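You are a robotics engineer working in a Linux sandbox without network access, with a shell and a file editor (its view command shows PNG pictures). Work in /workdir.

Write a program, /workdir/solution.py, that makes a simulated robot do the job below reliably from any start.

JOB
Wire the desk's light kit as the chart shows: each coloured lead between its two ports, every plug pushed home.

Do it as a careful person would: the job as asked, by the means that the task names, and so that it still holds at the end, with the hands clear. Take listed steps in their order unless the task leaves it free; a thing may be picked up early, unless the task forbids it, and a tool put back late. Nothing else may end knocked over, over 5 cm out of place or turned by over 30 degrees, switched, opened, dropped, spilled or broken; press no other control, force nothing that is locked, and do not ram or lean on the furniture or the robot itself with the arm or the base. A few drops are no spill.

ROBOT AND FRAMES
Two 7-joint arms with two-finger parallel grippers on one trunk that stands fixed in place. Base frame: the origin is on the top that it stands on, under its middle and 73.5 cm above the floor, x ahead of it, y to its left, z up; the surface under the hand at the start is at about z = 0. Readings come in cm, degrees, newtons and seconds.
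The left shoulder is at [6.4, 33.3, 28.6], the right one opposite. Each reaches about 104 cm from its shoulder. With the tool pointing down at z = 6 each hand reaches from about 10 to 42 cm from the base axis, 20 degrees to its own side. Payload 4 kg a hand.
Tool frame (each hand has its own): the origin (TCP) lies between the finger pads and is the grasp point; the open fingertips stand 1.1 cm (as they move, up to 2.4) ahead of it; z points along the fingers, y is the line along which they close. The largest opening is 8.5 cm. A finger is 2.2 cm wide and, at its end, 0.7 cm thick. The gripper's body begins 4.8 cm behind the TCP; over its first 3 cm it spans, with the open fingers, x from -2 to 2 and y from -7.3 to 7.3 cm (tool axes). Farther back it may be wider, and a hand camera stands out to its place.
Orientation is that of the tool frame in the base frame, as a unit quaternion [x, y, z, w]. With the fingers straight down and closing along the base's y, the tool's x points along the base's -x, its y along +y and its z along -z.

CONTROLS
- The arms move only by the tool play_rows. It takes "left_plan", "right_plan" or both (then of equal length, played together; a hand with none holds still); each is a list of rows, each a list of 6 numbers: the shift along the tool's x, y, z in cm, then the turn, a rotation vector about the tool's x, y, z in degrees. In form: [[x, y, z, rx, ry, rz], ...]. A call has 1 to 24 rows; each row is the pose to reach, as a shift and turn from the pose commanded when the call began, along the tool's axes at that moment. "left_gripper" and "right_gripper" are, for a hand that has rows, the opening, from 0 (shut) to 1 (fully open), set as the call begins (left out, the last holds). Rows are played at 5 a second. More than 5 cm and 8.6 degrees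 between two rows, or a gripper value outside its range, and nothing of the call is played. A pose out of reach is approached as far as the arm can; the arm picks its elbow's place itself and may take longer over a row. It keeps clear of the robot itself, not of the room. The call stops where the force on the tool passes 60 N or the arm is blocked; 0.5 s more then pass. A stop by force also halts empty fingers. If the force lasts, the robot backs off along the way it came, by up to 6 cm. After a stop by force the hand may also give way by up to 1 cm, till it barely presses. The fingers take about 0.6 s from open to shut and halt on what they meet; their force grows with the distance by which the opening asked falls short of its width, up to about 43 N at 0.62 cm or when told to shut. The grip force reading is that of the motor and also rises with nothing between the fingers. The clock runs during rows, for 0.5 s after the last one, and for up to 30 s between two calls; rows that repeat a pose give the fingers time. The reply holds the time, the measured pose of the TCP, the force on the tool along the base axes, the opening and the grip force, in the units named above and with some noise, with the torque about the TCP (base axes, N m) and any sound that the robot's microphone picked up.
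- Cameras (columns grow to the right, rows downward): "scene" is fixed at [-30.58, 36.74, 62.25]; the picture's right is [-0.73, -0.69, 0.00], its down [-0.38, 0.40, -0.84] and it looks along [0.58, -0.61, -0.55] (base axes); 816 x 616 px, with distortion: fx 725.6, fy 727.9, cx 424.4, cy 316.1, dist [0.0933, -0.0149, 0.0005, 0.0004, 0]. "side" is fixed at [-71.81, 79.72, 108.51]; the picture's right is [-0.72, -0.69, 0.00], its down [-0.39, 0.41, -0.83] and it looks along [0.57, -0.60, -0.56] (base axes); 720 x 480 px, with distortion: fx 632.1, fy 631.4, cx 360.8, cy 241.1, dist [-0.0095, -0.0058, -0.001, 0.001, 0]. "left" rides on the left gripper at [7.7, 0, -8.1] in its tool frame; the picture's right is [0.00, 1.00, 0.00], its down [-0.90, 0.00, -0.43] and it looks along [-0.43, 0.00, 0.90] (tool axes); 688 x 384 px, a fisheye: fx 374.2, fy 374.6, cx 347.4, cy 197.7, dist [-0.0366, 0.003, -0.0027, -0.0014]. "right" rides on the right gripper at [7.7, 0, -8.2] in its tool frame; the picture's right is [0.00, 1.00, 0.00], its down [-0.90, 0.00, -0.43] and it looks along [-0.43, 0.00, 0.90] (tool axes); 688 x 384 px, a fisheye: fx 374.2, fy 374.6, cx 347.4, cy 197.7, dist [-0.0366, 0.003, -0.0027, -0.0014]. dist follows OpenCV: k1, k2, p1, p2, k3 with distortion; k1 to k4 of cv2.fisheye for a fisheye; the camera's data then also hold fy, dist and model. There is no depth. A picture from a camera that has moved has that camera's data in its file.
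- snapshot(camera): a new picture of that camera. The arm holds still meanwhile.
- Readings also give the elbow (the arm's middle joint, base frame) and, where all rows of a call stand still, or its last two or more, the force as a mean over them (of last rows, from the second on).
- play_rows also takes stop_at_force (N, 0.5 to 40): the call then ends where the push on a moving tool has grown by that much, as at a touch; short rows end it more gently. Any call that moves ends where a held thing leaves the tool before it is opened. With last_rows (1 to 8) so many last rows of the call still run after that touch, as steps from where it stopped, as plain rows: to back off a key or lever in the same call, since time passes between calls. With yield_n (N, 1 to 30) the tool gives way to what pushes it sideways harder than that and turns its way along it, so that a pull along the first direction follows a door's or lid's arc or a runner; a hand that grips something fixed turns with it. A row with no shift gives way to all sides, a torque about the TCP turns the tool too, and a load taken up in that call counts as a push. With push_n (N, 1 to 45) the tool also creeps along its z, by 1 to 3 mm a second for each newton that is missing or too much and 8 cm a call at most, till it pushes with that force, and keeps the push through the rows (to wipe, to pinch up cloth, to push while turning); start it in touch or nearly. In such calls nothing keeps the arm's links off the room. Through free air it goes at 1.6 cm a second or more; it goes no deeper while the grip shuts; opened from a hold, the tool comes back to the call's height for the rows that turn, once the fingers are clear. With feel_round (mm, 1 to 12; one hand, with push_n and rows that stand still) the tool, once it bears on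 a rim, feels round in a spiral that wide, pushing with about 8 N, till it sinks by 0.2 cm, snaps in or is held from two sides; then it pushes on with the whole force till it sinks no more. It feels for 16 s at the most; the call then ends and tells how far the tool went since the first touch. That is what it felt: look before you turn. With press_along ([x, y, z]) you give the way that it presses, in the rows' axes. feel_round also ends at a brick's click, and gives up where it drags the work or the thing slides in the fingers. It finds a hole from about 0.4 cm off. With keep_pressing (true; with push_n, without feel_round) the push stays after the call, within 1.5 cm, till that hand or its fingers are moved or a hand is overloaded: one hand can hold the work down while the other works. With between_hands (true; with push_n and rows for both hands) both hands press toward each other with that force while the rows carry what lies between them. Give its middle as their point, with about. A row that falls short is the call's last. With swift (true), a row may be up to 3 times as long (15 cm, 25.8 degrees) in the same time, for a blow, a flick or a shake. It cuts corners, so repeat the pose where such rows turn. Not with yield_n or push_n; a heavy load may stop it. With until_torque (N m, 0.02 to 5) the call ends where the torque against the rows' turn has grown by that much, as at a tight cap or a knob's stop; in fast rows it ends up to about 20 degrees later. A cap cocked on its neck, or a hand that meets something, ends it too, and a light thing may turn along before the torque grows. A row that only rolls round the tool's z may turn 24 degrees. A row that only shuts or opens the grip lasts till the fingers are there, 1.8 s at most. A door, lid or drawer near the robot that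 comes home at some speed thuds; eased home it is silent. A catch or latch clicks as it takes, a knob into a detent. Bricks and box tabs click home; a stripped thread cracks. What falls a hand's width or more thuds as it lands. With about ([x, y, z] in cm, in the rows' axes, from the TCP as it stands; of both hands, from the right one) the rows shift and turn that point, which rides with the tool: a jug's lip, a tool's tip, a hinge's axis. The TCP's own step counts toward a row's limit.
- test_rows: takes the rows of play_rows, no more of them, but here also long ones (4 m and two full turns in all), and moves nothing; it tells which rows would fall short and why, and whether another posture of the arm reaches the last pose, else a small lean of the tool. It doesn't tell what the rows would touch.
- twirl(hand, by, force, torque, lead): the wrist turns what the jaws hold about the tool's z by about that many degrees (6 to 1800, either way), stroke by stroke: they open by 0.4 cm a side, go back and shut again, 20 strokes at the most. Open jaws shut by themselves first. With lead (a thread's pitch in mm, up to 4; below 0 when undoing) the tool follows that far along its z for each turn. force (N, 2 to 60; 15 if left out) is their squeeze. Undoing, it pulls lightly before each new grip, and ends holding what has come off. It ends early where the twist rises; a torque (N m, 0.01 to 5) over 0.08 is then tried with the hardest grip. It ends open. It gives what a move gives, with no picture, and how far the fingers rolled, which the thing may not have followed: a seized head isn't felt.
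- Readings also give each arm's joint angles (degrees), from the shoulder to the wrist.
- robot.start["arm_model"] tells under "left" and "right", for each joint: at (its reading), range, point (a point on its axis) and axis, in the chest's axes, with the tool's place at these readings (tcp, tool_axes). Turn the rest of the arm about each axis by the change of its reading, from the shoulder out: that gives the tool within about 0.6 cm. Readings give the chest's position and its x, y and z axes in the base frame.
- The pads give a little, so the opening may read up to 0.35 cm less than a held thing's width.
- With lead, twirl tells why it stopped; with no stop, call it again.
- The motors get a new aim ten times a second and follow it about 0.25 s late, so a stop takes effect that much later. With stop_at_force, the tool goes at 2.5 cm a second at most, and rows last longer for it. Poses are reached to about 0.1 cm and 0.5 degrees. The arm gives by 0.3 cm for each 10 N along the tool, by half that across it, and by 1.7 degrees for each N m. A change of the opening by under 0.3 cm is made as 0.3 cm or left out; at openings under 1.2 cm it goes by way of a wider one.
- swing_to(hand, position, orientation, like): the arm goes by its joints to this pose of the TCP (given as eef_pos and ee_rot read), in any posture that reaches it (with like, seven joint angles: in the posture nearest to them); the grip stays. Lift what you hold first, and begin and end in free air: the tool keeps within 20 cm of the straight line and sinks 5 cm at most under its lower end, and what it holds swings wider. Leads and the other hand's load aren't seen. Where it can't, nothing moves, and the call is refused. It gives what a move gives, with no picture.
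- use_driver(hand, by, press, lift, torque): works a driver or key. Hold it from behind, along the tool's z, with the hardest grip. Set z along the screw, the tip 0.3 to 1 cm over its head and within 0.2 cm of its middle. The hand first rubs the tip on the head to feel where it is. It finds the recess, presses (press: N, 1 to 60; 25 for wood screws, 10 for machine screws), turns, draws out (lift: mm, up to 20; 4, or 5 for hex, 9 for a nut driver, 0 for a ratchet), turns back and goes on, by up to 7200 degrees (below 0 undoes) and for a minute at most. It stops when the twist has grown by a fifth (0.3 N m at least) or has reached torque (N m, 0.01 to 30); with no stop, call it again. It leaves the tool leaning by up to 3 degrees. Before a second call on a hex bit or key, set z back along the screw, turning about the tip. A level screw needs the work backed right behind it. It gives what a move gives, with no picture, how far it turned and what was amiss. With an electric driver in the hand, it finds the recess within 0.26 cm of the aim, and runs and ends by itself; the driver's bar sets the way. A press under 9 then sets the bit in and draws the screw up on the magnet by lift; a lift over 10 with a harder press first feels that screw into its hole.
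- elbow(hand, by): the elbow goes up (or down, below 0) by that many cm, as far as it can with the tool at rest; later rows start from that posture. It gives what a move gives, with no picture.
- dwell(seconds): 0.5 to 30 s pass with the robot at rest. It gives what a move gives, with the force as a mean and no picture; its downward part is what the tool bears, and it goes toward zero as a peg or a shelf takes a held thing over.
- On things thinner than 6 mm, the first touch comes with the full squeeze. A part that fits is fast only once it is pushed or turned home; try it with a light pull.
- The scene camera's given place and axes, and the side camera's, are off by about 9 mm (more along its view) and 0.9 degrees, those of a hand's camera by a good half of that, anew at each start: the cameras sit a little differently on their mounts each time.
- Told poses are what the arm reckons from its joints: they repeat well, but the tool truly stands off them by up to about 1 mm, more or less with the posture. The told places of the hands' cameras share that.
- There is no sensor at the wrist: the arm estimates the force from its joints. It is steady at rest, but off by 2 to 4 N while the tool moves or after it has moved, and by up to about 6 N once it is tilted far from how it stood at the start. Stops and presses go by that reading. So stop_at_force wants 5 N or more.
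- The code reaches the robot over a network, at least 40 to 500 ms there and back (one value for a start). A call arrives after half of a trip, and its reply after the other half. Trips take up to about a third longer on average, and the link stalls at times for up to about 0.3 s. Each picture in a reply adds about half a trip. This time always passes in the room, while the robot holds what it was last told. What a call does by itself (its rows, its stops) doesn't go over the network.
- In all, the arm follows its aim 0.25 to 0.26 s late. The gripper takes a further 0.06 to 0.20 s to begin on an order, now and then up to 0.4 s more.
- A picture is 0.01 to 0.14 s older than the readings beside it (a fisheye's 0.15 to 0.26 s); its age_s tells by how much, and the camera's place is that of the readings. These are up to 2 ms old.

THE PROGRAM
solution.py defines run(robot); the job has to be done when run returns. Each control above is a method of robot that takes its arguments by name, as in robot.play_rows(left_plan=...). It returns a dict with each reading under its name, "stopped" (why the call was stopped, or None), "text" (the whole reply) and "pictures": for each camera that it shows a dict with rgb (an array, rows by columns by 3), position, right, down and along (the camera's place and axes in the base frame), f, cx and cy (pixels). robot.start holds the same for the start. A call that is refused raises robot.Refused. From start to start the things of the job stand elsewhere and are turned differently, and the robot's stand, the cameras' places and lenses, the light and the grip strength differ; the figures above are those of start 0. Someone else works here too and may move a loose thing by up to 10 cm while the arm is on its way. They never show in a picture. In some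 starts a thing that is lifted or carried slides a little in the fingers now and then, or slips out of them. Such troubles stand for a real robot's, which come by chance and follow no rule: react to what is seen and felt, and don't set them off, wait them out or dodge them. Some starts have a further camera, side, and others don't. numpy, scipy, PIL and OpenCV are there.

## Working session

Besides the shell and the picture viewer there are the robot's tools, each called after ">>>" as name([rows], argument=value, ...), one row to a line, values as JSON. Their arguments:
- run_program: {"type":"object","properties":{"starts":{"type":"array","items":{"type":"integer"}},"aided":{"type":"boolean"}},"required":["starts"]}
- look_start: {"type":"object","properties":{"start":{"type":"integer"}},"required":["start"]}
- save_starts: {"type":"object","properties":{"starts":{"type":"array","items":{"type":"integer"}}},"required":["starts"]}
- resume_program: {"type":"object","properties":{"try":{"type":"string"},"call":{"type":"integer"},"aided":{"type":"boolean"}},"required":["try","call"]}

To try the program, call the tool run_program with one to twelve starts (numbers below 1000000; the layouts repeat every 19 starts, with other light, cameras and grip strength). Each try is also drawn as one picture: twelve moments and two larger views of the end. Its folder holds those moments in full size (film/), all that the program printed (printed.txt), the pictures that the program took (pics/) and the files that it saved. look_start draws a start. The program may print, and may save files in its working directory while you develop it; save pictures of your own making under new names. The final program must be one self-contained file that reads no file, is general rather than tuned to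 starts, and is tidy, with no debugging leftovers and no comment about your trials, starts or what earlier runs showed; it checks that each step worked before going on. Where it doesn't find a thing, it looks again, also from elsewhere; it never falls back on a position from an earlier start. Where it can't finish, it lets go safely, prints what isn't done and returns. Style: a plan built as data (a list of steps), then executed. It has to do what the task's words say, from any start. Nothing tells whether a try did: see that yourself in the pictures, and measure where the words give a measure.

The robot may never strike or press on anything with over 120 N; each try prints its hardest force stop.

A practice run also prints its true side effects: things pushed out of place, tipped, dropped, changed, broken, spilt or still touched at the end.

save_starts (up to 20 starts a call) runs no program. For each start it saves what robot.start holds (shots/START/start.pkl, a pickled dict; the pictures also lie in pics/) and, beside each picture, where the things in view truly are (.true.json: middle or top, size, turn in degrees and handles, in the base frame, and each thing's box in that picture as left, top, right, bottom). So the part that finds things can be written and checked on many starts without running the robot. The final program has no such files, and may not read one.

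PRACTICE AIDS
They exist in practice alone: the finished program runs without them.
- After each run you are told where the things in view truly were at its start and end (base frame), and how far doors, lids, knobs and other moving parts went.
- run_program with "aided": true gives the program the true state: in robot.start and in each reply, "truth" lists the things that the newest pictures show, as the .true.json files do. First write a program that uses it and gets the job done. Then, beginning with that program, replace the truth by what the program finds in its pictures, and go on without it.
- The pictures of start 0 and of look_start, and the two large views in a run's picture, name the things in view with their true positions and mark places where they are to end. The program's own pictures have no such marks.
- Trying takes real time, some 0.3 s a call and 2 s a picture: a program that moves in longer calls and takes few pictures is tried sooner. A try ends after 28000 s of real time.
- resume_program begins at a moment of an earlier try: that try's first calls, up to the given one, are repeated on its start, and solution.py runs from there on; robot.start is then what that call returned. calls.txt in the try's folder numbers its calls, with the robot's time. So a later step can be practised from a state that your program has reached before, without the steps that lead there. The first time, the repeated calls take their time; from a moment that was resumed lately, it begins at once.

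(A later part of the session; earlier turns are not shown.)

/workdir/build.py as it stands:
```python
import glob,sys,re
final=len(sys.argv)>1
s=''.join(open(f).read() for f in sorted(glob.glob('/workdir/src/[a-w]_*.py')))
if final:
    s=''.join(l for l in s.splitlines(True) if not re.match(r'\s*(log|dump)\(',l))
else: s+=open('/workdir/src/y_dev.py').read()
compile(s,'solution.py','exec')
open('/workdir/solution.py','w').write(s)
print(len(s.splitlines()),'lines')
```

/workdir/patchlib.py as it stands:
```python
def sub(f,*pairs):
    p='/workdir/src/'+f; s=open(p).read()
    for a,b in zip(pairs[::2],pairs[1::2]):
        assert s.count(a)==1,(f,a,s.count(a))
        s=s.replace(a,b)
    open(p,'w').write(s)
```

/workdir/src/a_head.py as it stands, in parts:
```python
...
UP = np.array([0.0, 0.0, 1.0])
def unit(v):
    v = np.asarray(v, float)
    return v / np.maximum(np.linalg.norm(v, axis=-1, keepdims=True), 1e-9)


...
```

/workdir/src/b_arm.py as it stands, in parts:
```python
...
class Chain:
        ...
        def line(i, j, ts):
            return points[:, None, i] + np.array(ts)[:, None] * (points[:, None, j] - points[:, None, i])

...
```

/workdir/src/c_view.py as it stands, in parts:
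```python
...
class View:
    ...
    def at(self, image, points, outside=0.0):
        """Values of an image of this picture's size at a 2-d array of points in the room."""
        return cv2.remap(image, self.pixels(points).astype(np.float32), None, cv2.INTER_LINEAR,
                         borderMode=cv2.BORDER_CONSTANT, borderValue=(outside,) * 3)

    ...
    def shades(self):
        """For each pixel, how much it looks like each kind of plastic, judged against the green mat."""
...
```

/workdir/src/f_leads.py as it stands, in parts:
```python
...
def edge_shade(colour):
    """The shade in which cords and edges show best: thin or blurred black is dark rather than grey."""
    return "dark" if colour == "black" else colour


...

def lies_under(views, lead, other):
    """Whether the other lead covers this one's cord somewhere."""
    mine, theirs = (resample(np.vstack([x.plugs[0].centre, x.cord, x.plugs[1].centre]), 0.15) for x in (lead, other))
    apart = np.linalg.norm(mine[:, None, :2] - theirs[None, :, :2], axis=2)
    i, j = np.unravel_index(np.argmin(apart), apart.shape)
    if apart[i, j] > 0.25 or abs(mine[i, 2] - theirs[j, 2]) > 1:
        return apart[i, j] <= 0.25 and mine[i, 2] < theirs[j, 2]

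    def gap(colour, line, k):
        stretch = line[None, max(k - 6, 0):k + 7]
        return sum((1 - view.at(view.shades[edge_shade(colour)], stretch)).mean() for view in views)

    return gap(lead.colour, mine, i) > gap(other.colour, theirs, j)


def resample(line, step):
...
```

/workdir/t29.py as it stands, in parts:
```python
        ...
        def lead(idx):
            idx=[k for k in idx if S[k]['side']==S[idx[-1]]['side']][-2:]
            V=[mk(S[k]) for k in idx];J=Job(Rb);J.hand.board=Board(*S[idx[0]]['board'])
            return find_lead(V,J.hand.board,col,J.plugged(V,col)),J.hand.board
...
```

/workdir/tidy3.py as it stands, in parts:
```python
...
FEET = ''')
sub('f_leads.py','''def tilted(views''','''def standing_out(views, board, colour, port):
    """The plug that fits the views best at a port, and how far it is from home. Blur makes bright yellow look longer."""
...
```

```bash
cd /workdir && sed -n 1,270p src/g_plan.py
```

```text
# ---------------------------------------------------------------- choosing what to do next

WIRING = {"black": ("PAD", "POWER USB"), "red": ("POWER 12 V", "DIMMER IN"),
          "yellow": ("DIMMER A", "SPOT"), "blue": ("DIMMER B", "STRIP")}
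CONNECTIONS = [(colour, port) for colour, ports in WIRING.items() for port in ports]
FEET = np.array([[0, 0, 0], [6, 33, 0], [6, -33, 0]])  # where the robot's mast and arms stand on the desk
CARRY_HEIGHT = 6.3
LEANS = (0, 4, -4, 7, -7, 10, -10, 14, -14, 17, -17, 20, -20)  # of the hand towards the tip of a plug that it takes


@dataclass
class Carry:
    """One thing picked up and set down: a plug taken to a port or, without a port, a lead laid elsewhere."""
    plug: Plug
    grasp: tuple
    opening: float
    goal: tuple
    cost: float
    hand: Hand
    lift: float
    port: str = None
    roll: float = 0.0
    long_way: bool = False
    cord_point: np.ndarray = None
    posture: np.ndarray = None
    release: float = 0.0

    def resembles(self, other):
        return self.hand is other.hand and all(np.allclose(a[0], b[0], atol=1.5) and np.allclose(a[1], b[1], atol=0.1)
                                               for a, b in ((self.grasp, other.grasp), (self.goal, other.goal)))

    def path(self, board):
        """The tool's poses from over the grasp to the goal, and up again.

        Before its port, a plug is held up where the camera sees only mat behind it.
        """
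        (p, R), (goal, facing), inward = self.grasp, self.goal, board.axes[:, 0]
        sight = facing @ np.subtract([0, 0, 1.8], CAMERA_PLACE)
        back = inward * (np.clip(CARRY_HEIGHT * sight @ inward / -sight[2] + 0.6, 3.6, 9) if self.port else 0)
        free = p - inward * (1.5 if self.plug.port else 0)
        lifted = free + UP * self.lift
        over = (goal - back + UP * (CARRY_HEIGHT - PORT_HEIGHT if self.port else self.lift), facing)
        half_turn = Rot.from_rotvec(Rot.from_matrix(R.T @ facing).as_rotvec() / 2).as_matrix()
        halfway = (lifted + over[0]) / 2, turn(180 * self.long_way) @ R @ half_turn
        return [(p - HOVER * R[:, 2], R), (p, R), (free, R), (lifted, R), halfway, over, (goal, facing),
                (goal - 5 * facing[:, 2], facing)]


def batch(poses):
    """Poses as an array of places and an array of axes."""
    return map(np.array, zip(*poses))


def carried(pose, source, target):
    """The pose that a tool takes when it moves the frame source onto the frame target."""
    change = target[1] @ source[1].T
    return target[0] + change @ (pose[0] - source[0]), change @ pose[1]


def plug_balls(plug):
    wide = plug.colour == "black"
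    return with_radius(plug.world(np.outer([-1.9, -0.7, 0, 0.7, 1.9], [1, 0, 0])),
                       [0.4, *[0.88 if wide else 0.75] * 3, 0.6 if wide else 0.35])


def furniture(board):
    """Balls along the edges that fingers coming from above could meet: the board, its neighbours, the robot's feet."""
    edges = [[(6, -27.3, 1.4), (-0.3, -27.3, 1.4), (-0.4, -24, 1.6), (-0.5, 32, 1.8)],
             [(4, -25.4, 4), (0, -25.4, 4), (0, 30.5, 4)], [(4, -25.4, 5.9), (0, -25.4, 5.9), (0, 30.5, 5.9)],
             [(1.2, -25, 7), (1.2, 30.5, 7)], [(4, -25, 7), (4, 30.5, 7)],
             [(4, 34, 3.4), (-6.5, 34, 3.4), (-6.5, 42, 3.4)], [(-20, 44, 4), (4, 44, 4)],
             [(-19, -38, 2), (4, -38, 2)], [(-17, -38, 7.5), (4, -38, 7.5)]]
    points = [board.world(resample(np.array(edge, float), 0.6)) for edge in edges]
    circle = np.array([[np.cos(a), np.sin(a), 0] for a in np.linspace(0, 2 * np.pi, 48)])
    points += [circle * 5 + [x, y, z] for x, y, _ in FEET for z in (1, 5, 9)]
    return with_radius(np.vstack(points), 0.3)


def on_mat(board, points):
    """Which points lie on the free part of the desk."""
    x, y, _ = np.moveaxis(board.local(points), -1, 0)
    feet = np.linalg.norm(points[..., None, :2] - FEET[:, :2], axis=-1).min(-1)
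    return (x < -1.2) & (y > -31) & (y < 33) & (feet > 6.5) & (points[..., 0] > 4)


def clearance(p, R, opening, balls, over_plug=False):
    """For a batch of grasps, the room between the balls and the fingers with the space that they close on."""
    near = balls[np.linalg.norm(balls[:, None, :2] - p[None, :, :2], axis=2).min(1) < 13]
    q = (near[None, :, :3] - p[:, None]) @ R
    q[..., 1] = abs(q[..., 1])
    boxes = finger_boxes(opening)
    boxes[0, 0, 1] = 0
    room = np.full(q.shape[:2], 3.0)
    for low, high in boxes:
        room = np.minimum(room, np.linalg.norm(np.maximum(0, np.maximum(low - q, q - high)), axis=2) - near[:, 3])
    if over_plug:
        covering = (near[:, 2] > 1.5) & (near[:, 3] != 0.3) & (abs(q[..., 0]) < 3.0) & (q[..., 1] < 0.9)
        room[covering] = np.minimum(room[covering], 0)
    return room.min(1, initial=3.0)


def grasp_pose(point, yaw, lean, roll, opening, bite=0.6, floor=0.1):
    """Tool pose for a pinch at a point: bite deep in the fingers, or as deep as the floor under their tips allows."""
    R, tip = tool_down(yaw, lean, roll), fingertip(opening)
    droop = 1.1 * abs(R[2, 0]) + (opening / 2 + 0.7) * abs(R[2, 1])
    bite = min(bite, (point[2] - floor - droop) / -R[2, 2])
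    return point - (tip - bite) * R[:, 2], R


@cache
def plug_holds(colour, opening):
    """Tool poses that take a lying plug for plugging it in, in the plug's own frame, and how unhandy each is."""
    height = half_body(colour)[2]
    choices = [(facing, lean, back + max(0.0, 0.042 * lean - 0.1)) for facing in (-1, 1) for lean in LEANS
               for back in (0.3, 0.75) if back < 0.5 or lean < 10]
    p, R = batch(grasp_pose(np.array([-back, 0, height]), 180 * (facing < 0), -facing * lean, 0, opening)
                 for facing, lean, back in choices)
    costs = [(lean / 14) ** 2 * 0.7 + back - 0.3 + 0.5 * (facing > 0) for facing, lean, back in choices]
    return p - UP * height, R, costs


def headings_along(line):
    """The directions of a line's strides seen from above, in radians, without jumps."""
    x, y = np.diff(line[:, :2], axis=0).T
    return np.unwrap(np.arctan2(y, x))


def bending(headings):
    """The tightest bend in a cord, in radians a centimetre, from the headings along its lead."""
    return abs(headings[..., 3:-1] - headings[..., 1:-3]).max(-1) / 2


def dragged(line, anchored, index, shift, twist):
    """How a lead comes to lie for a batch of moves, each taking its line at an index, shifting and turning it there.

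    The lead is a springy chain whose ends, the plugs, have most of the friction; an anchored first plug stays put.
    Gives the points of the line, the headings between them, and its tightest bend on the way.
    """
    count, lengths = len(line), np.linalg.norm(np.diff(line[:, :2], axis=0), axis=1)
    start = np.r_[line[0, :2], headings_along(line)]
    bends, follows = np.diff(np.eye(count + 1)[2:], axis=0), np.tri(count, count - 1, -1)
    spring = 1000 * bends.T @ bends
    friction = np.r_[20, np.ones(count - 2), 20] * np.where(line[:, 2] > 0.9, 0.1, 1)
    friction[:2] += 1e4 * anchored
    held = abs(np.arange(count) - np.clip(index, 0.5, count - 1.5)[:, None]) < 1.1
    flat = line[:, 0] + 1j * line[:, 1]
    state, points, tightest = np.tile(start, (len(index), 1)), np.tile(flat, (len(index), 1)), 0.0
    for part in [*np.linspace(0, 1, 9)[1:], 0]:
        pinned = held & (part > 0)
        goal = (flat - flat[index, None]) * np.exp(1j * np.radians(twist * part))[:, None]
        goal = np.where(pinned, goal + (flat[index] + part * shift)[:, None], points)
        for _ in range(3):
            links = lengths * np.exp(1j * state[:, 2:])
            slopes = np.concatenate([np.broadcast_to([1, 1j], (*points.shape, 2)), 1j * links[:, None] * follows], 2)
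            weights = np.where(pinned, 1e4, friction / (abs(goal - points) + 0.3))
            weighted = slopes.conj().transpose(0, 2, 1) * weights[:, None]
            pull = (weighted @ (goal - points)[..., None]).real - spring @ (state - 0.8 * start)[..., None]
            state = state + np.linalg.solve((weighted @ slopes).real + spring, pull)[..., 0]
            points = state[:, :2] @ [[1], [1j]] + lengths * np.exp(1j * state[:, 2:]) @ follows.T
        tightest = np.maximum(tightest, bending(state[:, 2:]))
    return np.stack([points.real, points.imag, points.real * 0 + line[:, 2]], 2), state[:, 2:], tightest


def crowding(room):
    """The cost of a grasp that leaves the fingers this much room; 100 and more rules it out."""
    return np.where(room < 0.08, 100, 0) + 6 * np.maximum(0, 0.6 - room) ** 2 + 0.2 * np.maximum(0, 1.5 - room)


def loop_of(board, ports):
    """Where a lead will run once it is plugged into both ports."""
    a, b = (PORTS[name][0] for name in ports)
    radius = abs(a - b) / 2
    leg = SEATED + TIP + max(0.0, CORD_LENGTH + 0.5 - np.pi * radius) / 2 + 0.5
    bow = [(-leg - radius * np.sin(t), (a + b) / 2 + (a - b) / 2 * np.cos(t), 3.3) for t in np.linspace(0, np.pi, 12)]
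    return board.world(resample(np.array([(0, a, 3.7), *bow, (0, b, 3.7)]), 0.5))


def depth_in(points, loop):
    """How far points lie inside a loop, seen from above; below 0 outside it."""
    outline = loop[:, :2].astype(np.float32)
    return np.array([cv2.pointPolygonTest(outline, (float(x), float(y)), True) for x, y, _ in points])


def risk_under(points, loop, margin):
    """How surely things at these points are covered by a loop: 1 up to the margin outside it, 0 well beyond that."""
    return np.clip(1 + (depth_in(points, loop) + margin) / 2, 0, 1)


def crosses(line, other):
    """Whether two lines of points meet, seen from above."""
    a, b = (resample(np.array(points)[:, :2], 0.4) for points in (line, other))
    return np.linalg.norm(a[:, None] - b, axis=2).min() < 0.3


def side_by_side(colour, other):
    """Whether the chart has these two leads beside each other, so that they have no reason to cross."""
    a, b = (sorted(PORTS[port][0] for port in WIRING[name]) for name in (colour, other))
    return a[1] < b[0] or b[1] < a[0]


class Planner:
    """Chooses the next carry from the leads as they lie."""

    def __init__(self, hands, hand, leads, under, tries, barred):
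        self.hands, self.hand, self.board = hands, hand, hand.board
        self.leads, self.under, self.tries, self.barred = leads, under, tries, barred
        self.fixed = furniture(self.board)
        self.loops = {colour: loop_of(self.board, ports) for colour, ports in WIRING.items()}
        self.loose = [plug for lead in leads.values() for plug in lead.plugs if not plug.home]
        self.chance = np.random.default_rng(sum(tries.values()))
        self.arrivals = cache(self.arrivals)

    def partner(self, plug):
        return next(other for other in self.leads[plug.colour].plugs if other is not plug)

    def cord_from(self, plug):
        lead = self.leads[plug.colour]
        return lead.cord if lead.plugs[0] is plug else np.vstack([plug.world([-TIP, 0, 0]), lead.cord[-2::-1]])

    def line_to(self, plug):
        """The whole lead as points, from its other plug's middle to this one's."""
        partner = self.partner(plug)
        return np.vstack([partner.centre, partner.world([-TIP, 0, 0]), self.cord_from(plug)[-2::-1], plug.centre])

    def route(self, plug, port):
        """The way over the desk that the plug takes to the port."""
        return [plug.centre, *self.board.world([(-x, PORTS[port][0], PORT_HEIGHT) for x in (7, SEATED)])]

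    def hooks(self, colour, way):
        """Whether carrying this lead along the way would take it back over one that it lies under, and link the two."""
        return any(crosses(way, self.line_to(self.leads[other].plugs[0]))
                   for other in self.under[colour] if side_by_side(colour, other))

    def sweep(self, plug, headings):
        """How far the plug has to turn for a lead with these headings to end as a plain bow, with no curl."""
        first, last = np.degrees(headings[..., 0]), np.degrees(headings[..., -1])
        bow = -180 if self.port_for(plug) == WIRING[plug.colour][0] else 180
        return 360 * np.round((first + bow) / 360) + self.board.yaw - last

    def port_for(self, plug):
        """Which of its lead's two ports the plug goes to: the one left free, else the one on its own side."""
        left, right = WIRING[plug.colour]
        other = self.partner(plug)
        if plug.port or other.port:
            return plug.port or (left if other.port == right else right)
        return left if self.board.local(plug.centre)[1] > self.board.local(other.centre)[1] else right

    def others(self, colour):
        """Balls for everything but the lead of this colour."""
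        leads = [lead for lead in self.leads.values() if lead.colour != colour and lead.plugs]
        return np.vstack([self.fixed] + [plug_balls(plug) for lead in leads for plug in lead.plugs]
                         + [with_radius(resample(lead.cord, 0.4), 0.24) for lead in leads])

    def arrivals(self, colour, port, opening):
        """The holds with which an arm reaches the port: the hold's number, the arm, its roll and pose, the cost."""
        p, R, costs = plug_holds(colour, opening)
        found = []
        for hand in self.hands:
            home = seated_plug(hand.board, colour, port)
            for roll in (0,) if colour == "black" else (0, 10, -10, 18, -18):
                axes = home.axes @ turn(roll=roll)
                goal, facing = home.centre + p @ axes.T, axes @ R
                reached = np.minimum(hand.ease(goal, facing), hand.ease(goal + [-3.6, 0, 2.6], facing)) > 0
                extra = 0.06 * abs(roll) + 0.5 * (hand is not self.hand)
                found += [(k, hand, roll, (goal[k], facing[k]), costs[k] + extra) for k in np.flatnonzero(reached)]
        return found

    def insertions(self, plug, port, balls, plays=(0.3, 0.45, 0.7), margin=0.0):
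```

```bash
cd /workdir && sed -n 271,510p src/g_plan.py; cat src/y_dev.py; cat sm.py
```

```text
        """Ways to take the plug to the port that have room and seem in reach, the best first."""
        found = []
        for play in plays:
            opening = 2 * (half_body(plug.colour)[1] + play)
            p, R, _ = plug_holds(plug.colour, opening)
            p, R = plug.world(p), plug.axes @ R
            room = crowding(clearance(p, R, opening, balls, True) - margin) + 5 * (0.7 - play) ** 2
            eases = {hand: hand.ease_from_above(p, R) - margin for hand in self.hands}
            found += [Carry(plug, (p[k], R[k]), opening, goal, cost + room[k] + 0.15 * max(0, 3 - eases[hand][k]) ** 2,
                            hand, CARRY_HEIGHT - plug.centre[2], port, roll)
                      for k, hand, roll, goal, cost in self.arrivals(plug.colour, port, opening)
                      if room[k] < 50 and eases[hand][k] > 0]
        return sorted(found, key=lambda carry: carry.cost)

    def with_postures(self, carries):
        """Those of the carries for which their arm has a posture, the best first."""
        found = []
        for hand in self.hands:
            mine, kinds = [], set()
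            for carry in carries:
                kind = tuple(np.round(np.r_[carry.grasp[1][:, :2].ravel() * 20, carry.goal[1][:, :2].ravel() * 20,
                                            carry.goal[0] / 3]))
                wanted = carry.hand is hand and kind not in kinds and len(mine) < 28
                if wanted and not any(map(carry.resembles, self.barred)):
                    mine.append(carry)
                    kinds.add(kind)
            if mine:
                postures, strains = hand.chain.postures([x.path(hand.board) for x in mine], hand.obstacles, hand.joints)
                found += [replace(carry, posture=q, cost=carry.cost + 0.1 * strain)
                          for carry, q, strain in zip(mine, postures, strains) if strain < 100]
        return sorted(found, key=lambda carry: carry.cost)

    def own_balls(self, plug, beyond):
        """The plug's partner, and its cord from some centimetres on."""
        return np.vstack([plug_balls(self.partner(plug)), with_radius(self.cord_from(plug)[beyond:], 0.24)])

    def covering(self, plug):
        """What the lead will span once this plug is home: its whole loop, or one leg of it."""
        if self.partner(plug).port:
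            return self.loops[plug.colour]
        y = PORTS[self.port_for(plug)][0]
        return self.board.world([(0, y - 0.4, 3), (-9, y - 0.4, 3), (-9, y + 0.4, 3), (0, y + 0.4, 3)])

    def trapped(self, plug, area):
        """For the other plugs on the desk, how surely each would come to lie under the area."""
        return [(risk_under([other.centre], area, 1.8)[0], other)
                for other in self.loose if other is not plug and not other.port]

    def ways_after(self, plug, balls, nearer=0.0, wider=0.0):
        """Ways for the partner of this plug from where it is likely to lie, or near there, once this one is home."""
        y = PORTS[self.port_for(plug)][0]
        offset = self.board.local(self.partner(plug).centre)[1] - y
        side, pulled = np.sign(offset), np.clip((abs(offset) - 6) / 14, 0, 1)
        place = self.board.world([-10.5 - (3 - nearer) * pulled, y + side * (10 + 6.5 * pulled + wider), 0])
        yaw = self.board.yaw + side * (57 + (35 - 5 * nearer) * pulled)
        port = next(name for name in WIRING[plug.colour] if name != self.port_for(plug))
        return self.insertions(lying_plug(plug.colour, place, yaw), port, balls, (0.45,))

    def stranding(self, plug):
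        """How likely it is that plugging this one in first drags its partner to where no arm can take it."""
        return np.mean([not self.ways_after(plug, self.fixed, *off) for off in ((0, 0), (4, 0), (0, 2), (4, 2))])

    def harm(self, plug):
        """How much trouble it makes for the rest of the job to plug this one in now.

        In turn: covering loose plugs now or later, covering cords, being pulled from under other leads, cutting them
        off from their ports, and leaving its own other plug hard to take.
        """
        colour, loop, area = plug.colour, self.loops[plug.colour], self.covering(plug)
        waiting = {other.colour for other in self.loose} - {colour}
        harm = 8 * sum(risk for risk, _ in self.trapped(plug, area))
        harm += 2 * sum(risk for risk, other in self.trapped(plug, loop) if other.colour != colour)
        harm += 1.5 * sum(depth_in(self.leads[other].cord, loop).max() > 0 for other in waiting)
        harm += 4 * len(self.under[colour] & waiting)
        harm += 6 * sum(crosses(self.route(other, self.port_for(other)), area) and crosses(self.line_to(other), area)
                        for other in self.loose if side_by_side(colour, other.colour))
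        if not self.partner(plug).port:
            ways = self.ways_after(plug, self.others(colour))
            harm += 2 + (min(0.5 * ways[0].cost, 2.5) if ways else 3)
            harm += 14 * max(0.0, self.stranding(plug) - self.stranding(self.partner(plug)))
        return harm

    def plugging(self, plug, port):
        """The ways to plug this one in from where it lies; none if it should rather be laid elsewhere first."""
        tried, shifted = self.tries[port, "plug"], self.tries[port, "shift"]
        hooking = shifted < 3 and self.hooks(plug.colour, self.route(plug, port))
        if plug.quality <= 0.7 or tried > 2 + 2 * shifted or hooking:
            return []
        sweep = self.sweep(plug, headings_along(self.line_to(plug)))
        long_way = not plug.port and 180 < abs(sweep) < 250 and shifted < 3
        balls = np.vstack([self.others(plug.colour), self.own_balls(plug, 4)])
        return [replace(carry, long_way=long_way) for carry in self.insertions(plug, port, balls)]

    def choose(self):
        """The carries that would serve best now, the best first."""
        direct, ranked = {plug: self.plugging(plug, self.port_for(plug)) for plug in self.loose}, []
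        for plug, ways in direct.items():
            port = self.port_for(plug)
            harm = self.harm(plug) + 1.5 * self.tries[port, "plug"] + 1.5 * self.tries[port, "shift"] * (not ways)
            # A lead that can't be taken at either end has to be moved sooner or later, so that counts for less.
            detour = 6 if ways or direct.get(self.partner(plug)) else 3
            ranked.append((harm + (ways[0].cost if ways else detour), harm, detour, plug))
            log('  rank', plug.colour, port, plug.centre, round(plug.yaw), round(plug.quality, 2), 'harm', round(harm, 1), 'way', round(ways[0].cost, 1) if ways else None)
        lowest, best = np.inf, []
        for estimate, harm, detour, plug in sorted(ranked, key=lambda entry: entry[0]):
            if estimate < lowest:
                cost, ways = self.work_out(plug, self.with_postures(direct[plug]), detour)
                if harm + cost < lowest:
                    lowest, best = harm + cost, ways
        return best if best and best[0].cost < 20 else self.unplugging() or best

    def unplugging(self):
        """A last resort: ways to take out a plug whose cord covers a loose one, and to lay it on the desk."""
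        def distance(plug):
            leg = self.line_to(plug)[-8:, :2]
            return min(np.linalg.norm(leg - other.centre[:2], axis=1).min() for other in self.loose)

        homes = [plug for lead in self.leads.values() for plug in lead.plugs
                 if plug.home and self.loose and distance(plug) < 4 and not self.tries[plug.port, "unplug"]]
        return next(filter(None, map(self.shifts, sorted(homes, key=distance))), [])

    def work_out(self, plug, ways, detour):
        """The cost and the carries of taking on this plug next, which may mean moving it, or one in its way, first."""
        if not ways:
            ways = self.shifts(plug)
            return detour + max(0, ways[0].cost - 9) if ways else np.inf, ways
        area, patience = self.covering(plug), 2 + 3 * self.tries[self.port_for(plug), "unplug"]
        for risk, other in self.trapped(plug, area):
            if risk > 0.7 and self.tries[self.port_for(other), "shift"] < patience:
                freeing = self.shifts(other, area if other.colour == plug.colour else self.loops[plug.colour])
                return (ways[0].cost, freeing) if freeing and freeing[0].cost < 15 else (ways[0].cost + 8, ways)
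        return ways[0].cost, ways

    def handholds(self, plug, line, balls):
        """Places on the lead's line where fingers have room and reach: cost, index on the line, pose, opening, arm."""
        found, bodies, lead = [], {0: self.partner(plug), len(line) - 1: plug}, self.leads[plug.colour]
        plain = lead.plain[::-1 if lead.plugs[0] is plug else 1]
        places = [i for i, body in bodies.items() if body.quality > 0.7 and not body.port] \
            + [i for i in range(2, len(line) - 2) if plain[i - 1] > 0.6]
        for i in [len(line) - 1] if plug.port else places:
            yaw = bodies[i].yaw if i in bodies else bearing_of(line[i + 1] - line[i - 1])
            choices = list(product((180, 0), (0, 10, -10, 20, -20), (0, 12, -12) if i in bodies else (0,)))
            opening, *depth = (2 * half_body(plug.colour)[1] + 0.8,) if i in bodies else (1.7, 1.5, 0.0)
            p, R = batch(grasp_pose(line[i], yaw + flip, lean, roll, opening, *depth) for flip, lean, roll in choices)
            costs = crowding(clearance(p, R, opening, balls) - 0.1)
            costs += 0.8 * (i not in bodies) + 0.08 * (len(line) - i) + 3 * (line[i, 2] > 1)
            costs += [(lean / 14) ** 2 + 0.15 * abs(roll) + 100 * (abs(lean) + abs(roll) > 30)
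                      + 0.4 * (np.cos(np.radians(yaw + flip)) > 0.5) for flip, lean, roll in choices]
            for hand in self.hands:
                ease = hand.ease_from_above(p, R)
                extra = 0.15 * np.maximum(0, 3 - ease) ** 2 + 0.5 * (hand is not self.hand)
                found += [(costs[k] + extra[k], i, (p[k], R[k]), opening, hand)
                          for k in np.flatnonzero((costs < 50) & (ease > 0))]
        return found

    def tugs(self, plug, line, balls):
        """Moves of the lead that an arm can make, picked by chance: the carry, its index, its shift and twist."""
        holds, found = self.handholds(plug, line, balls), []
        leads = self.others(plug.colour)[len(self.fixed):]
        overhead = np.linalg.norm(line[:, None, :2] - leads[leads[:, 2] > 2, :2], axis=2).min(initial=9) < 1.5
        odds = np.exp(-np.array([hold[0] for hold in holds]) / 2)
        rise = 0.15 - bool(plug.port) * (PORT_HEIGHT - half_body(plug.colour)[2])
        for k in self.chance.choice(len(holds), 2500, p=odds / odds.sum()) if holds else ():
            cost, i, grasp, opening, hand = holds[k]
            shift = self.chance.uniform(2, 14) * np.exp(2j * np.pi * self.chance.random())
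            twist = self.chance.normal(0, 22)
            place = line[i] + [shift.real, shift.imag, rise]
            taut = self.partner(plug).home and np.linalg.norm(place - line[1]) > 0.92 * (i - 1)
            if len(found) < 500 and not taut and on_mat(self.board, place):
                goal = carried(grasp, (line[i], np.eye(3)), (place, turn(twist)))
                if hand.ease_from_above(goal[0][None], goal[1][None]) > 0.5:
                    body = {0: self.partner(plug), len(line) - 1: plug}.get(i)
                    carry = Carry(body or plug, grasp, opening, goal, cost + 0.12 * abs(shift) + 0.01 * abs(twist),
                                  hand, 0.8 if overhead or plug.port else 2.5, cord_point=None if body else line[i])
                    found.append((carry, i, shift, twist))
        return found

    def prospect(self, plug, port, balls):
        """How badly a plug would lie for plugging in, allowing for its coming to lie a little off."""
        ways = self.insertions(plug, port, balls, (0.45,))
        if ways:
            safe = self.insertions(plug, port, balls, (0.45,), margin=1.0)
            return 0.4 * min(ways[0].cost, 7) + (0.3 * min(safe[0].cost, 7) if safe else 3)
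        p, R = batch([grasp_pose(plug.centre, plug.yaw + 180, 0, 0, 2.8)])
        return 9 + 2 * max(0, 1.5 - clearance(p, R, 2.8, balls, True)[0]) \
            + 0.4 * max(0, 3 - max(hand.ease(p, R)[0] for hand in self.hands))

    def drawbacks(self, plug, line, lines, headings, tightest, avoid):
        """What is wrong with each of the ways in which the lead could come to lie, apart from its plug's place.

        In turn: lying across other leads, hardly having moved, curls, kinks, a long turn to the port, leaving the mat,
        the other plug coming close to the board, and either plug lying where a lead is going to run.
        """
        partner, others = self.partner(plug), self.others(plug.colour)[len(self.fixed)::2]
        crossings = np.linalg.norm(lines[:, :, None, :2] - others[:, :2], axis=3).min(2, initial=9) < 0.9
        costs = 0.25 * np.minimum(crossings.sum(1), 8)
        costs += 3 * np.maximum(0, 2.5 - np.linalg.norm(lines[:, -1] - plug.centre, axis=1))
        costs += 30 * np.maximum(0, ((headings[:, 5:] - headings[:, :-5]) ** 2).sum(1) / 25 - 0.45)
        costs += 35 * np.maximum(0, tightest - max(0.43, bending(headings_along(line)) + 0.05))
        costs += 0.04 * np.maximum(0, abs(self.sweep(plug, headings)) - 130)
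        costs += 6 * (~on_mat(self.board, lines) & on_mat(self.board, line)).sum(1)
        closest = max(-5, self.board.local(partner.centre)[0] + 0.2)
        costs += 1.5 * np.maximum(0, self.board.local(lines[:, 0])[:, 0] - closest)
        areas = [(0.4, self.loops[other]) for other in {x.colour for x in self.loose} - {plug.colour}]
        areas += [] if avoid is None else [(4.6, avoid)]
        for (weight, area), end in product(areas, (-1,) if partner.home else (-1, 0)):
            costs += weight * risk_under(lines[:, end], area, 2.5)
        return costs

    def shifts(self, plug, avoid=None):
        """Ways to lay the plug where it can be picked up, by pulling at its lead, the best first."""
        colour, port, partner, line = plug.colour, self.port_for(plug), self.partner(plug), self.line_to(plug)
        balls = np.vstack([self.others(colour)] + [plug_balls(partner)] * bool(partner.port))
        tugs = self.tugs(plug, line, balls)
        if not tugs:
            return []
        carries, *moves = zip(*tugs)
        lines, headings, tightest = dragged(line, partner.home, *map(np.array, moves))
        costs = self.drawbacks(plug, line, lines, headings, tightest, avoid) + [carry.cost for carry in carries]
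        prospects, found = {}, []
        for k in np.argsort(costs)[:300]:
            laid = lying_plug(colour, lines[k, -1], np.degrees(headings[k, -1]))
            spot = (*np.round(laid.centre[:2]), round(laid.yaw / 15))
            if spot not in prospects:
                prospects[spot] = self.prospect(laid, port, balls) + 8 * self.hooks(colour, self.route(laid, port))
            found.append(replace(carries[k], cost=costs[k] + prospects[spot]))
        found = [self.with_room(carry, balls) for carry in sorted(found, key=lambda x: x.cost)[:80]]
        return self.with_postures(sorted((carry for carry in found if carry.cost < 100), key=lambda x: x.cost))

    def with_room(self, carry, balls):
        """The shift with a cost for what the fingers would run into, and the widest opening that they can let go by."""
        p, R = batch(spread(carry.path(self.board)[3:-1], 1.5, 20))
        cost = 100 * (clearance(p, R, carry.opening, self.fixed).min() < 0.1) + 8 * self.hooks(carry.plug.colour, p) \
            + 7 * max(0, 0.4 - clearance(p, R, carry.opening, balls).min())
        wide = [opening for opening in (2.6, 3.4, 4.2) if clearance(p[-1:], R[-1:], opening, balls)[0] > 0.3]
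        return replace(carry, cost=carry.cost + cost, release=max(wide, default=0.0))


import pickle, time, os, traceback
LOG = open("log.txt", "w")
SHOTS = []
np.set_printoptions(suppress=True, precision=2, linewidth=220)
def log(*a): print(*a, file=LOG, flush=True)
def dump(hand, reply):
    import inspect
    tag = inspect.stack()[2].function
    pic = dict(reply["pictures"][hand.side]); pic["rgb"] = cv2.imencode(".png", pic["rgb"])[1]
    T = reply.get("truth"); T = T["things"] if isinstance(T, dict) else T
    s = dict(tag=tag, side=hand.side, pic=pic, pose=hand.pose, width=hand.width, truth=T, q=hand.joints, mount=hand.mount, mat=np.tile(np.median(hand.mat_colours, 0), (3000, 1)).astype(np.float16) if len(hand.mat_colours) else hand.mat_colours,
             board=hand.board and (hand.board.x, hand.board.y, hand.board.yaw))
    with open("shots.stream", "ab") as f: pickle.dump(s, f)
    SHOTS.append(0)
    log("    SHOT", len(SHOTS) - 1, tag, [(t["name"][:3], t["centre"], round((t["yaw"] + 270) % 360 - 180), t["tilt"]) for t in T or [] if "plug" in t["name"]] if tag not in ("view_ports", "seek_board") else "")
_run = run
def run(robot):
    try: _run(robot)
    except BaseException:
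        log(traceback.format_exc()); raise
import sys,re,glob
for d in sorted(glob.glob(f'/workdir/runs/{sys.argv[1]}*')):
    L=open(d+'/log.txt').read().splitlines();print('==',d.split('/')[-1]);cur=''
    for l in L:
        t=l.strip()
        if t.startswith('adjust'): print('  ',re.sub(r'np.int64|array|[() ]+',' ',t[t.index('] 0.')+1:]).replace('  ',' '))
        elif t.startswith('CARRY'):
            if cur: print(cur)
            m=re.match(r'CARRY (\w+) (.*?) (left|right) (\[.*?\]) (\S+) grasp (\[.*?\]) (\[.*?\]) (\w+) goal (\[.*?\]) (None|\[.*?\]) (\S+) (\S+) (\S+)',t).groups()
            f=lambda s:','.join('%.0f'%float(x) for x in s.strip('[]').split()[:2])
            z=abs(float(m[6].strip('[]').split()[2]))
            cur=f" {m[0][:3]} {m[1] if m[1]!='None' else 'SHIFT'+('' if m[9]=='None' else ' cord '+f(m[9]))+'>'+f(m[8])} {m[2][0]} {f(m[3])},{m[4]} {m[7][0]}{'' if z>.999 else '~'} o{m[11]}"+(f' r{m[12]}' if float(m[12]) else '')
        elif t.startswith('aim ['):
            v=[float(x) for x in re.findall(r'-?\d+\.?\d*',t)]
            if max(abs(v[0]),abs(v[1]))>.3 or v[4]<.88 or abs(v[3])>3: cur+=f' |aim {v[0]},{v[1]},{v[3]} q{v[4]}'
        elif t.startswith('tilt'):
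            v=[float(x) for x in re.findall(r'-?\d+\.?\d*',t)]
            if abs(v[0])>=4: cur+=f' |tilt {v[0]} q{v[-1]}'
        elif t.startswith('test'): cur+=' |REFUSED'
        elif t.startswith('aim cord'): cur+=' |c'+t[8:14]
        elif t.startswith('held'):
            v=[float(x) for x in re.findall(r'-?\d+\.?\d*',t)]
            if abs(v[0])>.2 or abs(v[2])>.12 or abs(v[4])>2.5 or v[6]<.85: cur+=f' |held x{v[0]} z{v[2]} p{v[4]} q{v[6]}'
        elif t.startswith(('touch','felt','pushed')):
            v=[float(x) for x in re.findall(r'-?\d+\.?\d*',t)];cur+=f' |{t[0]}{v[0]}'+(f'({v[2]},{v[3]})' if t[0]!='t' and max(abs(v[2]),abs(v[3]))>.14 else '')+(' NOCLICK' if 'False' in t else '')
        elif t.startswith('FAULT'): cur+=' **'+t[6:t.find(']')+1 or None]
        elif t.startswith(('SETBACK','Traceback')): cur+=' !!'+t[8:]
    print(cur)
```

```bash
cd /workdir && python - <<'EOF'
from patchlib import sub
sub('f_leads.py',
'''def lies_under(views, lead, other):
''','''def interruption(views, line, k):
    """How much a cord's own colour is missing round this point of its line; near views count most.

    Brightness tells more than hue here, since hue bleeds across a thin black cord.
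    """
    across = unit(np.cross(np.gradient(line, axis=0), UP))
    points, near = line + np.multiply.outer(np.linspace(-0.15, 0.15, 5), across), slice(max(k - 5, 0), k + 6)
    total = 0.0
    for view in views:
        colours = cv2.cvtColor(view.at(view.rgb, points), cv2.COLOR_RGB2YCrCb) * [1, 0.3, 0.3]
        shown = view.at(view.open_sight, points)[2] > 0.99
        if shown[near].all():
            miss = np.linalg.norm(colours[:, near] - np.median(colours[2, shown], 0), axis=2).min(0)
            total += miss.max() * (35 / np.linalg.norm(line[k] - view.p)) ** 4
    return total


def lies_under(views, lead, other):
''',
'''
    def gap(colour, line, k):
        stretch = line[None, max(k - 6, 0):k + 7]
        return sum((1 - view.at(view.shades[edge_shade(colour)], stretch)).mean() for view in views)

    return gap(lead.colour, mine, i) > gap(other.colour, theirs, j)
''','''    return interruption(views, mine, i) > interruption(views, theirs, j)
''')
EOF
python build.py && cat dev.py | head -30 && python t16.py 023_start362 16,17 && python t16.py 021_start343 16,17
```

```text
1656 lines
import pickle,sys,os,glob,time
def log(*a): print(*a)
def dump(*a,**k): pass
for f in sorted(glob.glob('/workdir/src/[a-w]_*.py')): exec(compile(open(f).read(),f,'exec'))
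np.set_printoptions(suppress=True,precision=2,linewidth=220)
def shots(run):
    d=f'/workdir/runs/{run}/'
    if os.path.exists(d+'shots.pkl'): return pickle.load(open(d+'shots.pkl','rb'))
    S=[];f=open(d+'shots.stream','rb')
    while True:
        try: s=pickle.load(f)
        except Exception: return S
        s['pic']['rgb']=cv2.imdecode(s['pic']['rgb'],1);S.append(s)
def mk(s,m=None): return View(s['pic'],s['pose'],s['width'],s.get('mount',np.zeros(6)) if m is None else m,s.get('mat',np.array([[160,182,160.]])))
def u8(a): return np.clip(a,0,255).astype(np.uint8)
def tile(ims,cols,name='v/a.png'):
    ims=[u8(i) if i.ndim==3 else np.dstack([u8(i)]*3) for i in ims]
    h=max(i.shape[0] for i in ims);w=max(i.shape[1] for i in ims)
    ims=[np.pad(i,((0,h-i.shape[0]+2),(0,w-i.shape[1]+2),(0,0))) for i in ims]
    while len(ims)%cols: ims.append(ims[0]*0)
    cv2.imwrite('/workdir/'+name,np.vstack([np.hstack(ims[k:k+cols]) for k in range(0,len(ims),cols)])[:,:,::-1])
def things(t): return t['things'] if isinstance(t,dict) else (t or [])
def overlay(v,leads,sc=1):
    im=cv2.resize(u8(v.rgb),None,fx=sc,fy=sc,interpolation=cv2.INTER_CUBIC)
    def P(p): return (v.pixels(p)+.5)*sc-.5
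    for L in leads:
        for p in L.plugs:
            for part in plug_parts(p.colour)[:3]:
                cv2.polylines(im,[cv2.convexHull(np.round(P(p.world(part))*16).astype(np.int32))],True,(255,0,255),1,cv2.LINE_AA,4)
        for q in (P(L.cord) if len(L.cord) else []): cv2.circle(im,tuple(np.round(q*16).astype(int).tolist()),24,(255,255,255),-1,cv2.LINE_AA,4)
  rank black POWER USB [8.78 8.23 0.6 ] 136 0.94 harm 14.8 way None
  rank black PAD [28.72  9.2   0.6 ] 37 0.0 harm 4.0 way None
  rank red POWER 12 V [19.47 15.72  0.7 ] 69 0.99 harm 8.2 way None
  rank red DIMMER IN [17.32 -8.57  0.7 ] -79 0.98 harm 22.2 way 0.0
  rank yellow SPOT [ 30.37 -29.63   0.7 ] -71 0.98 harm 12.5 way None
  rank yellow DIMMER A [30.04 -5.3   0.7 ] 73 0.95 harm 15.9 way None
  rank blue STRIP [ 29.06 -38.12   0.7 ] -72 0.99 harm 13.7 way None
  rank blue DIMMER B [ 28.17 -13.71   0.7 ] 77 0.98 harm 6.4 way None
4.7250730991363525 {'black': set(), 'red': {'black'}, 'yellow': {'blue'}, 'blue': set()}
-> black None left [23.82  5.25  2.42] [ 0.  0. -1.] [24.79 12.69  2.57] [23.82  5.25  0.22] 7.0 1.7 0.0 [ 68.  21.  13. 124.  -8.  36. -93.]
-> black None left [24.48  5.9   2.42] [ 0.  0. -1.] [25.05 15.67  2.57] [24.48  5.9   0.22] 7.2 1.7 0.0 [  11.   36.  -63.  123.   45.   49. -147.]
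-> black None right [23.82  5.25  2.42] [ 0.  0. -1.] [23.9  16.91  2.57] [23.82  5.25  0.22] 8.5 1.7 0.0 [ 57.  30. -11. 107.   8.  44. -28.]
  rank black PAD [7.97 9.16 0.6 ] 139 0.94 harm 3.9 way None
  rank black POWER USB [25.18  7.21  0.6 ] 27 0.27 harm 6.7 way None
  rank red POWER 12 V [19.33 15.72  0.7 ] 70 0.98 harm 8.2 way None
  rank red DIMMER IN [17.11 -8.64  0.7 ] -80 0.98 harm 22.2 way 0.0
  rank yellow SPOT [ 30.17 -29.79   0.7 ] -72 0.98 harm 12.5 way None
  rank yellow DIMMER A [29.89 -5.36  0.7 ] 73 0.95 harm 15.6 way None
  rank blue STRIP [ 28.82 -38.3    0.7 ] -72 0.99 harm 13.7 way None
  rank blue DIMMER B [ 27.97 -13.82   0.7 ] 77 0.97 harm 6.5 way None
3.526768684387207 {'black': set(), 'red': {'black'}, 'yellow': {'blue'}, 'blue': set()}
-> black None right [23.    5.07  2.42] [ 0.  0. -1.] [18.07  1.85  2.57] [23.    5.07  0.22] 6.1 1.7 0.0 [ 59.  29.  -9. 108.   7.  43. -33.]
-> black None right [8.63 9.26 2.99] [-0.27 -0.04 -0.96] [10.78 10.36  3.14] None 6.2 2.5 0.0 [ 57.  37. -24. 100.  -0.  52.  61.]
-> black None right [8.63 9.26 2.99] [-0.27 -0.04 -0.96] [10.73 15.27  3.14] None 6.3 2.5 0.0 [ 85.  34.  18. 101. -28.  57. -94.]
```

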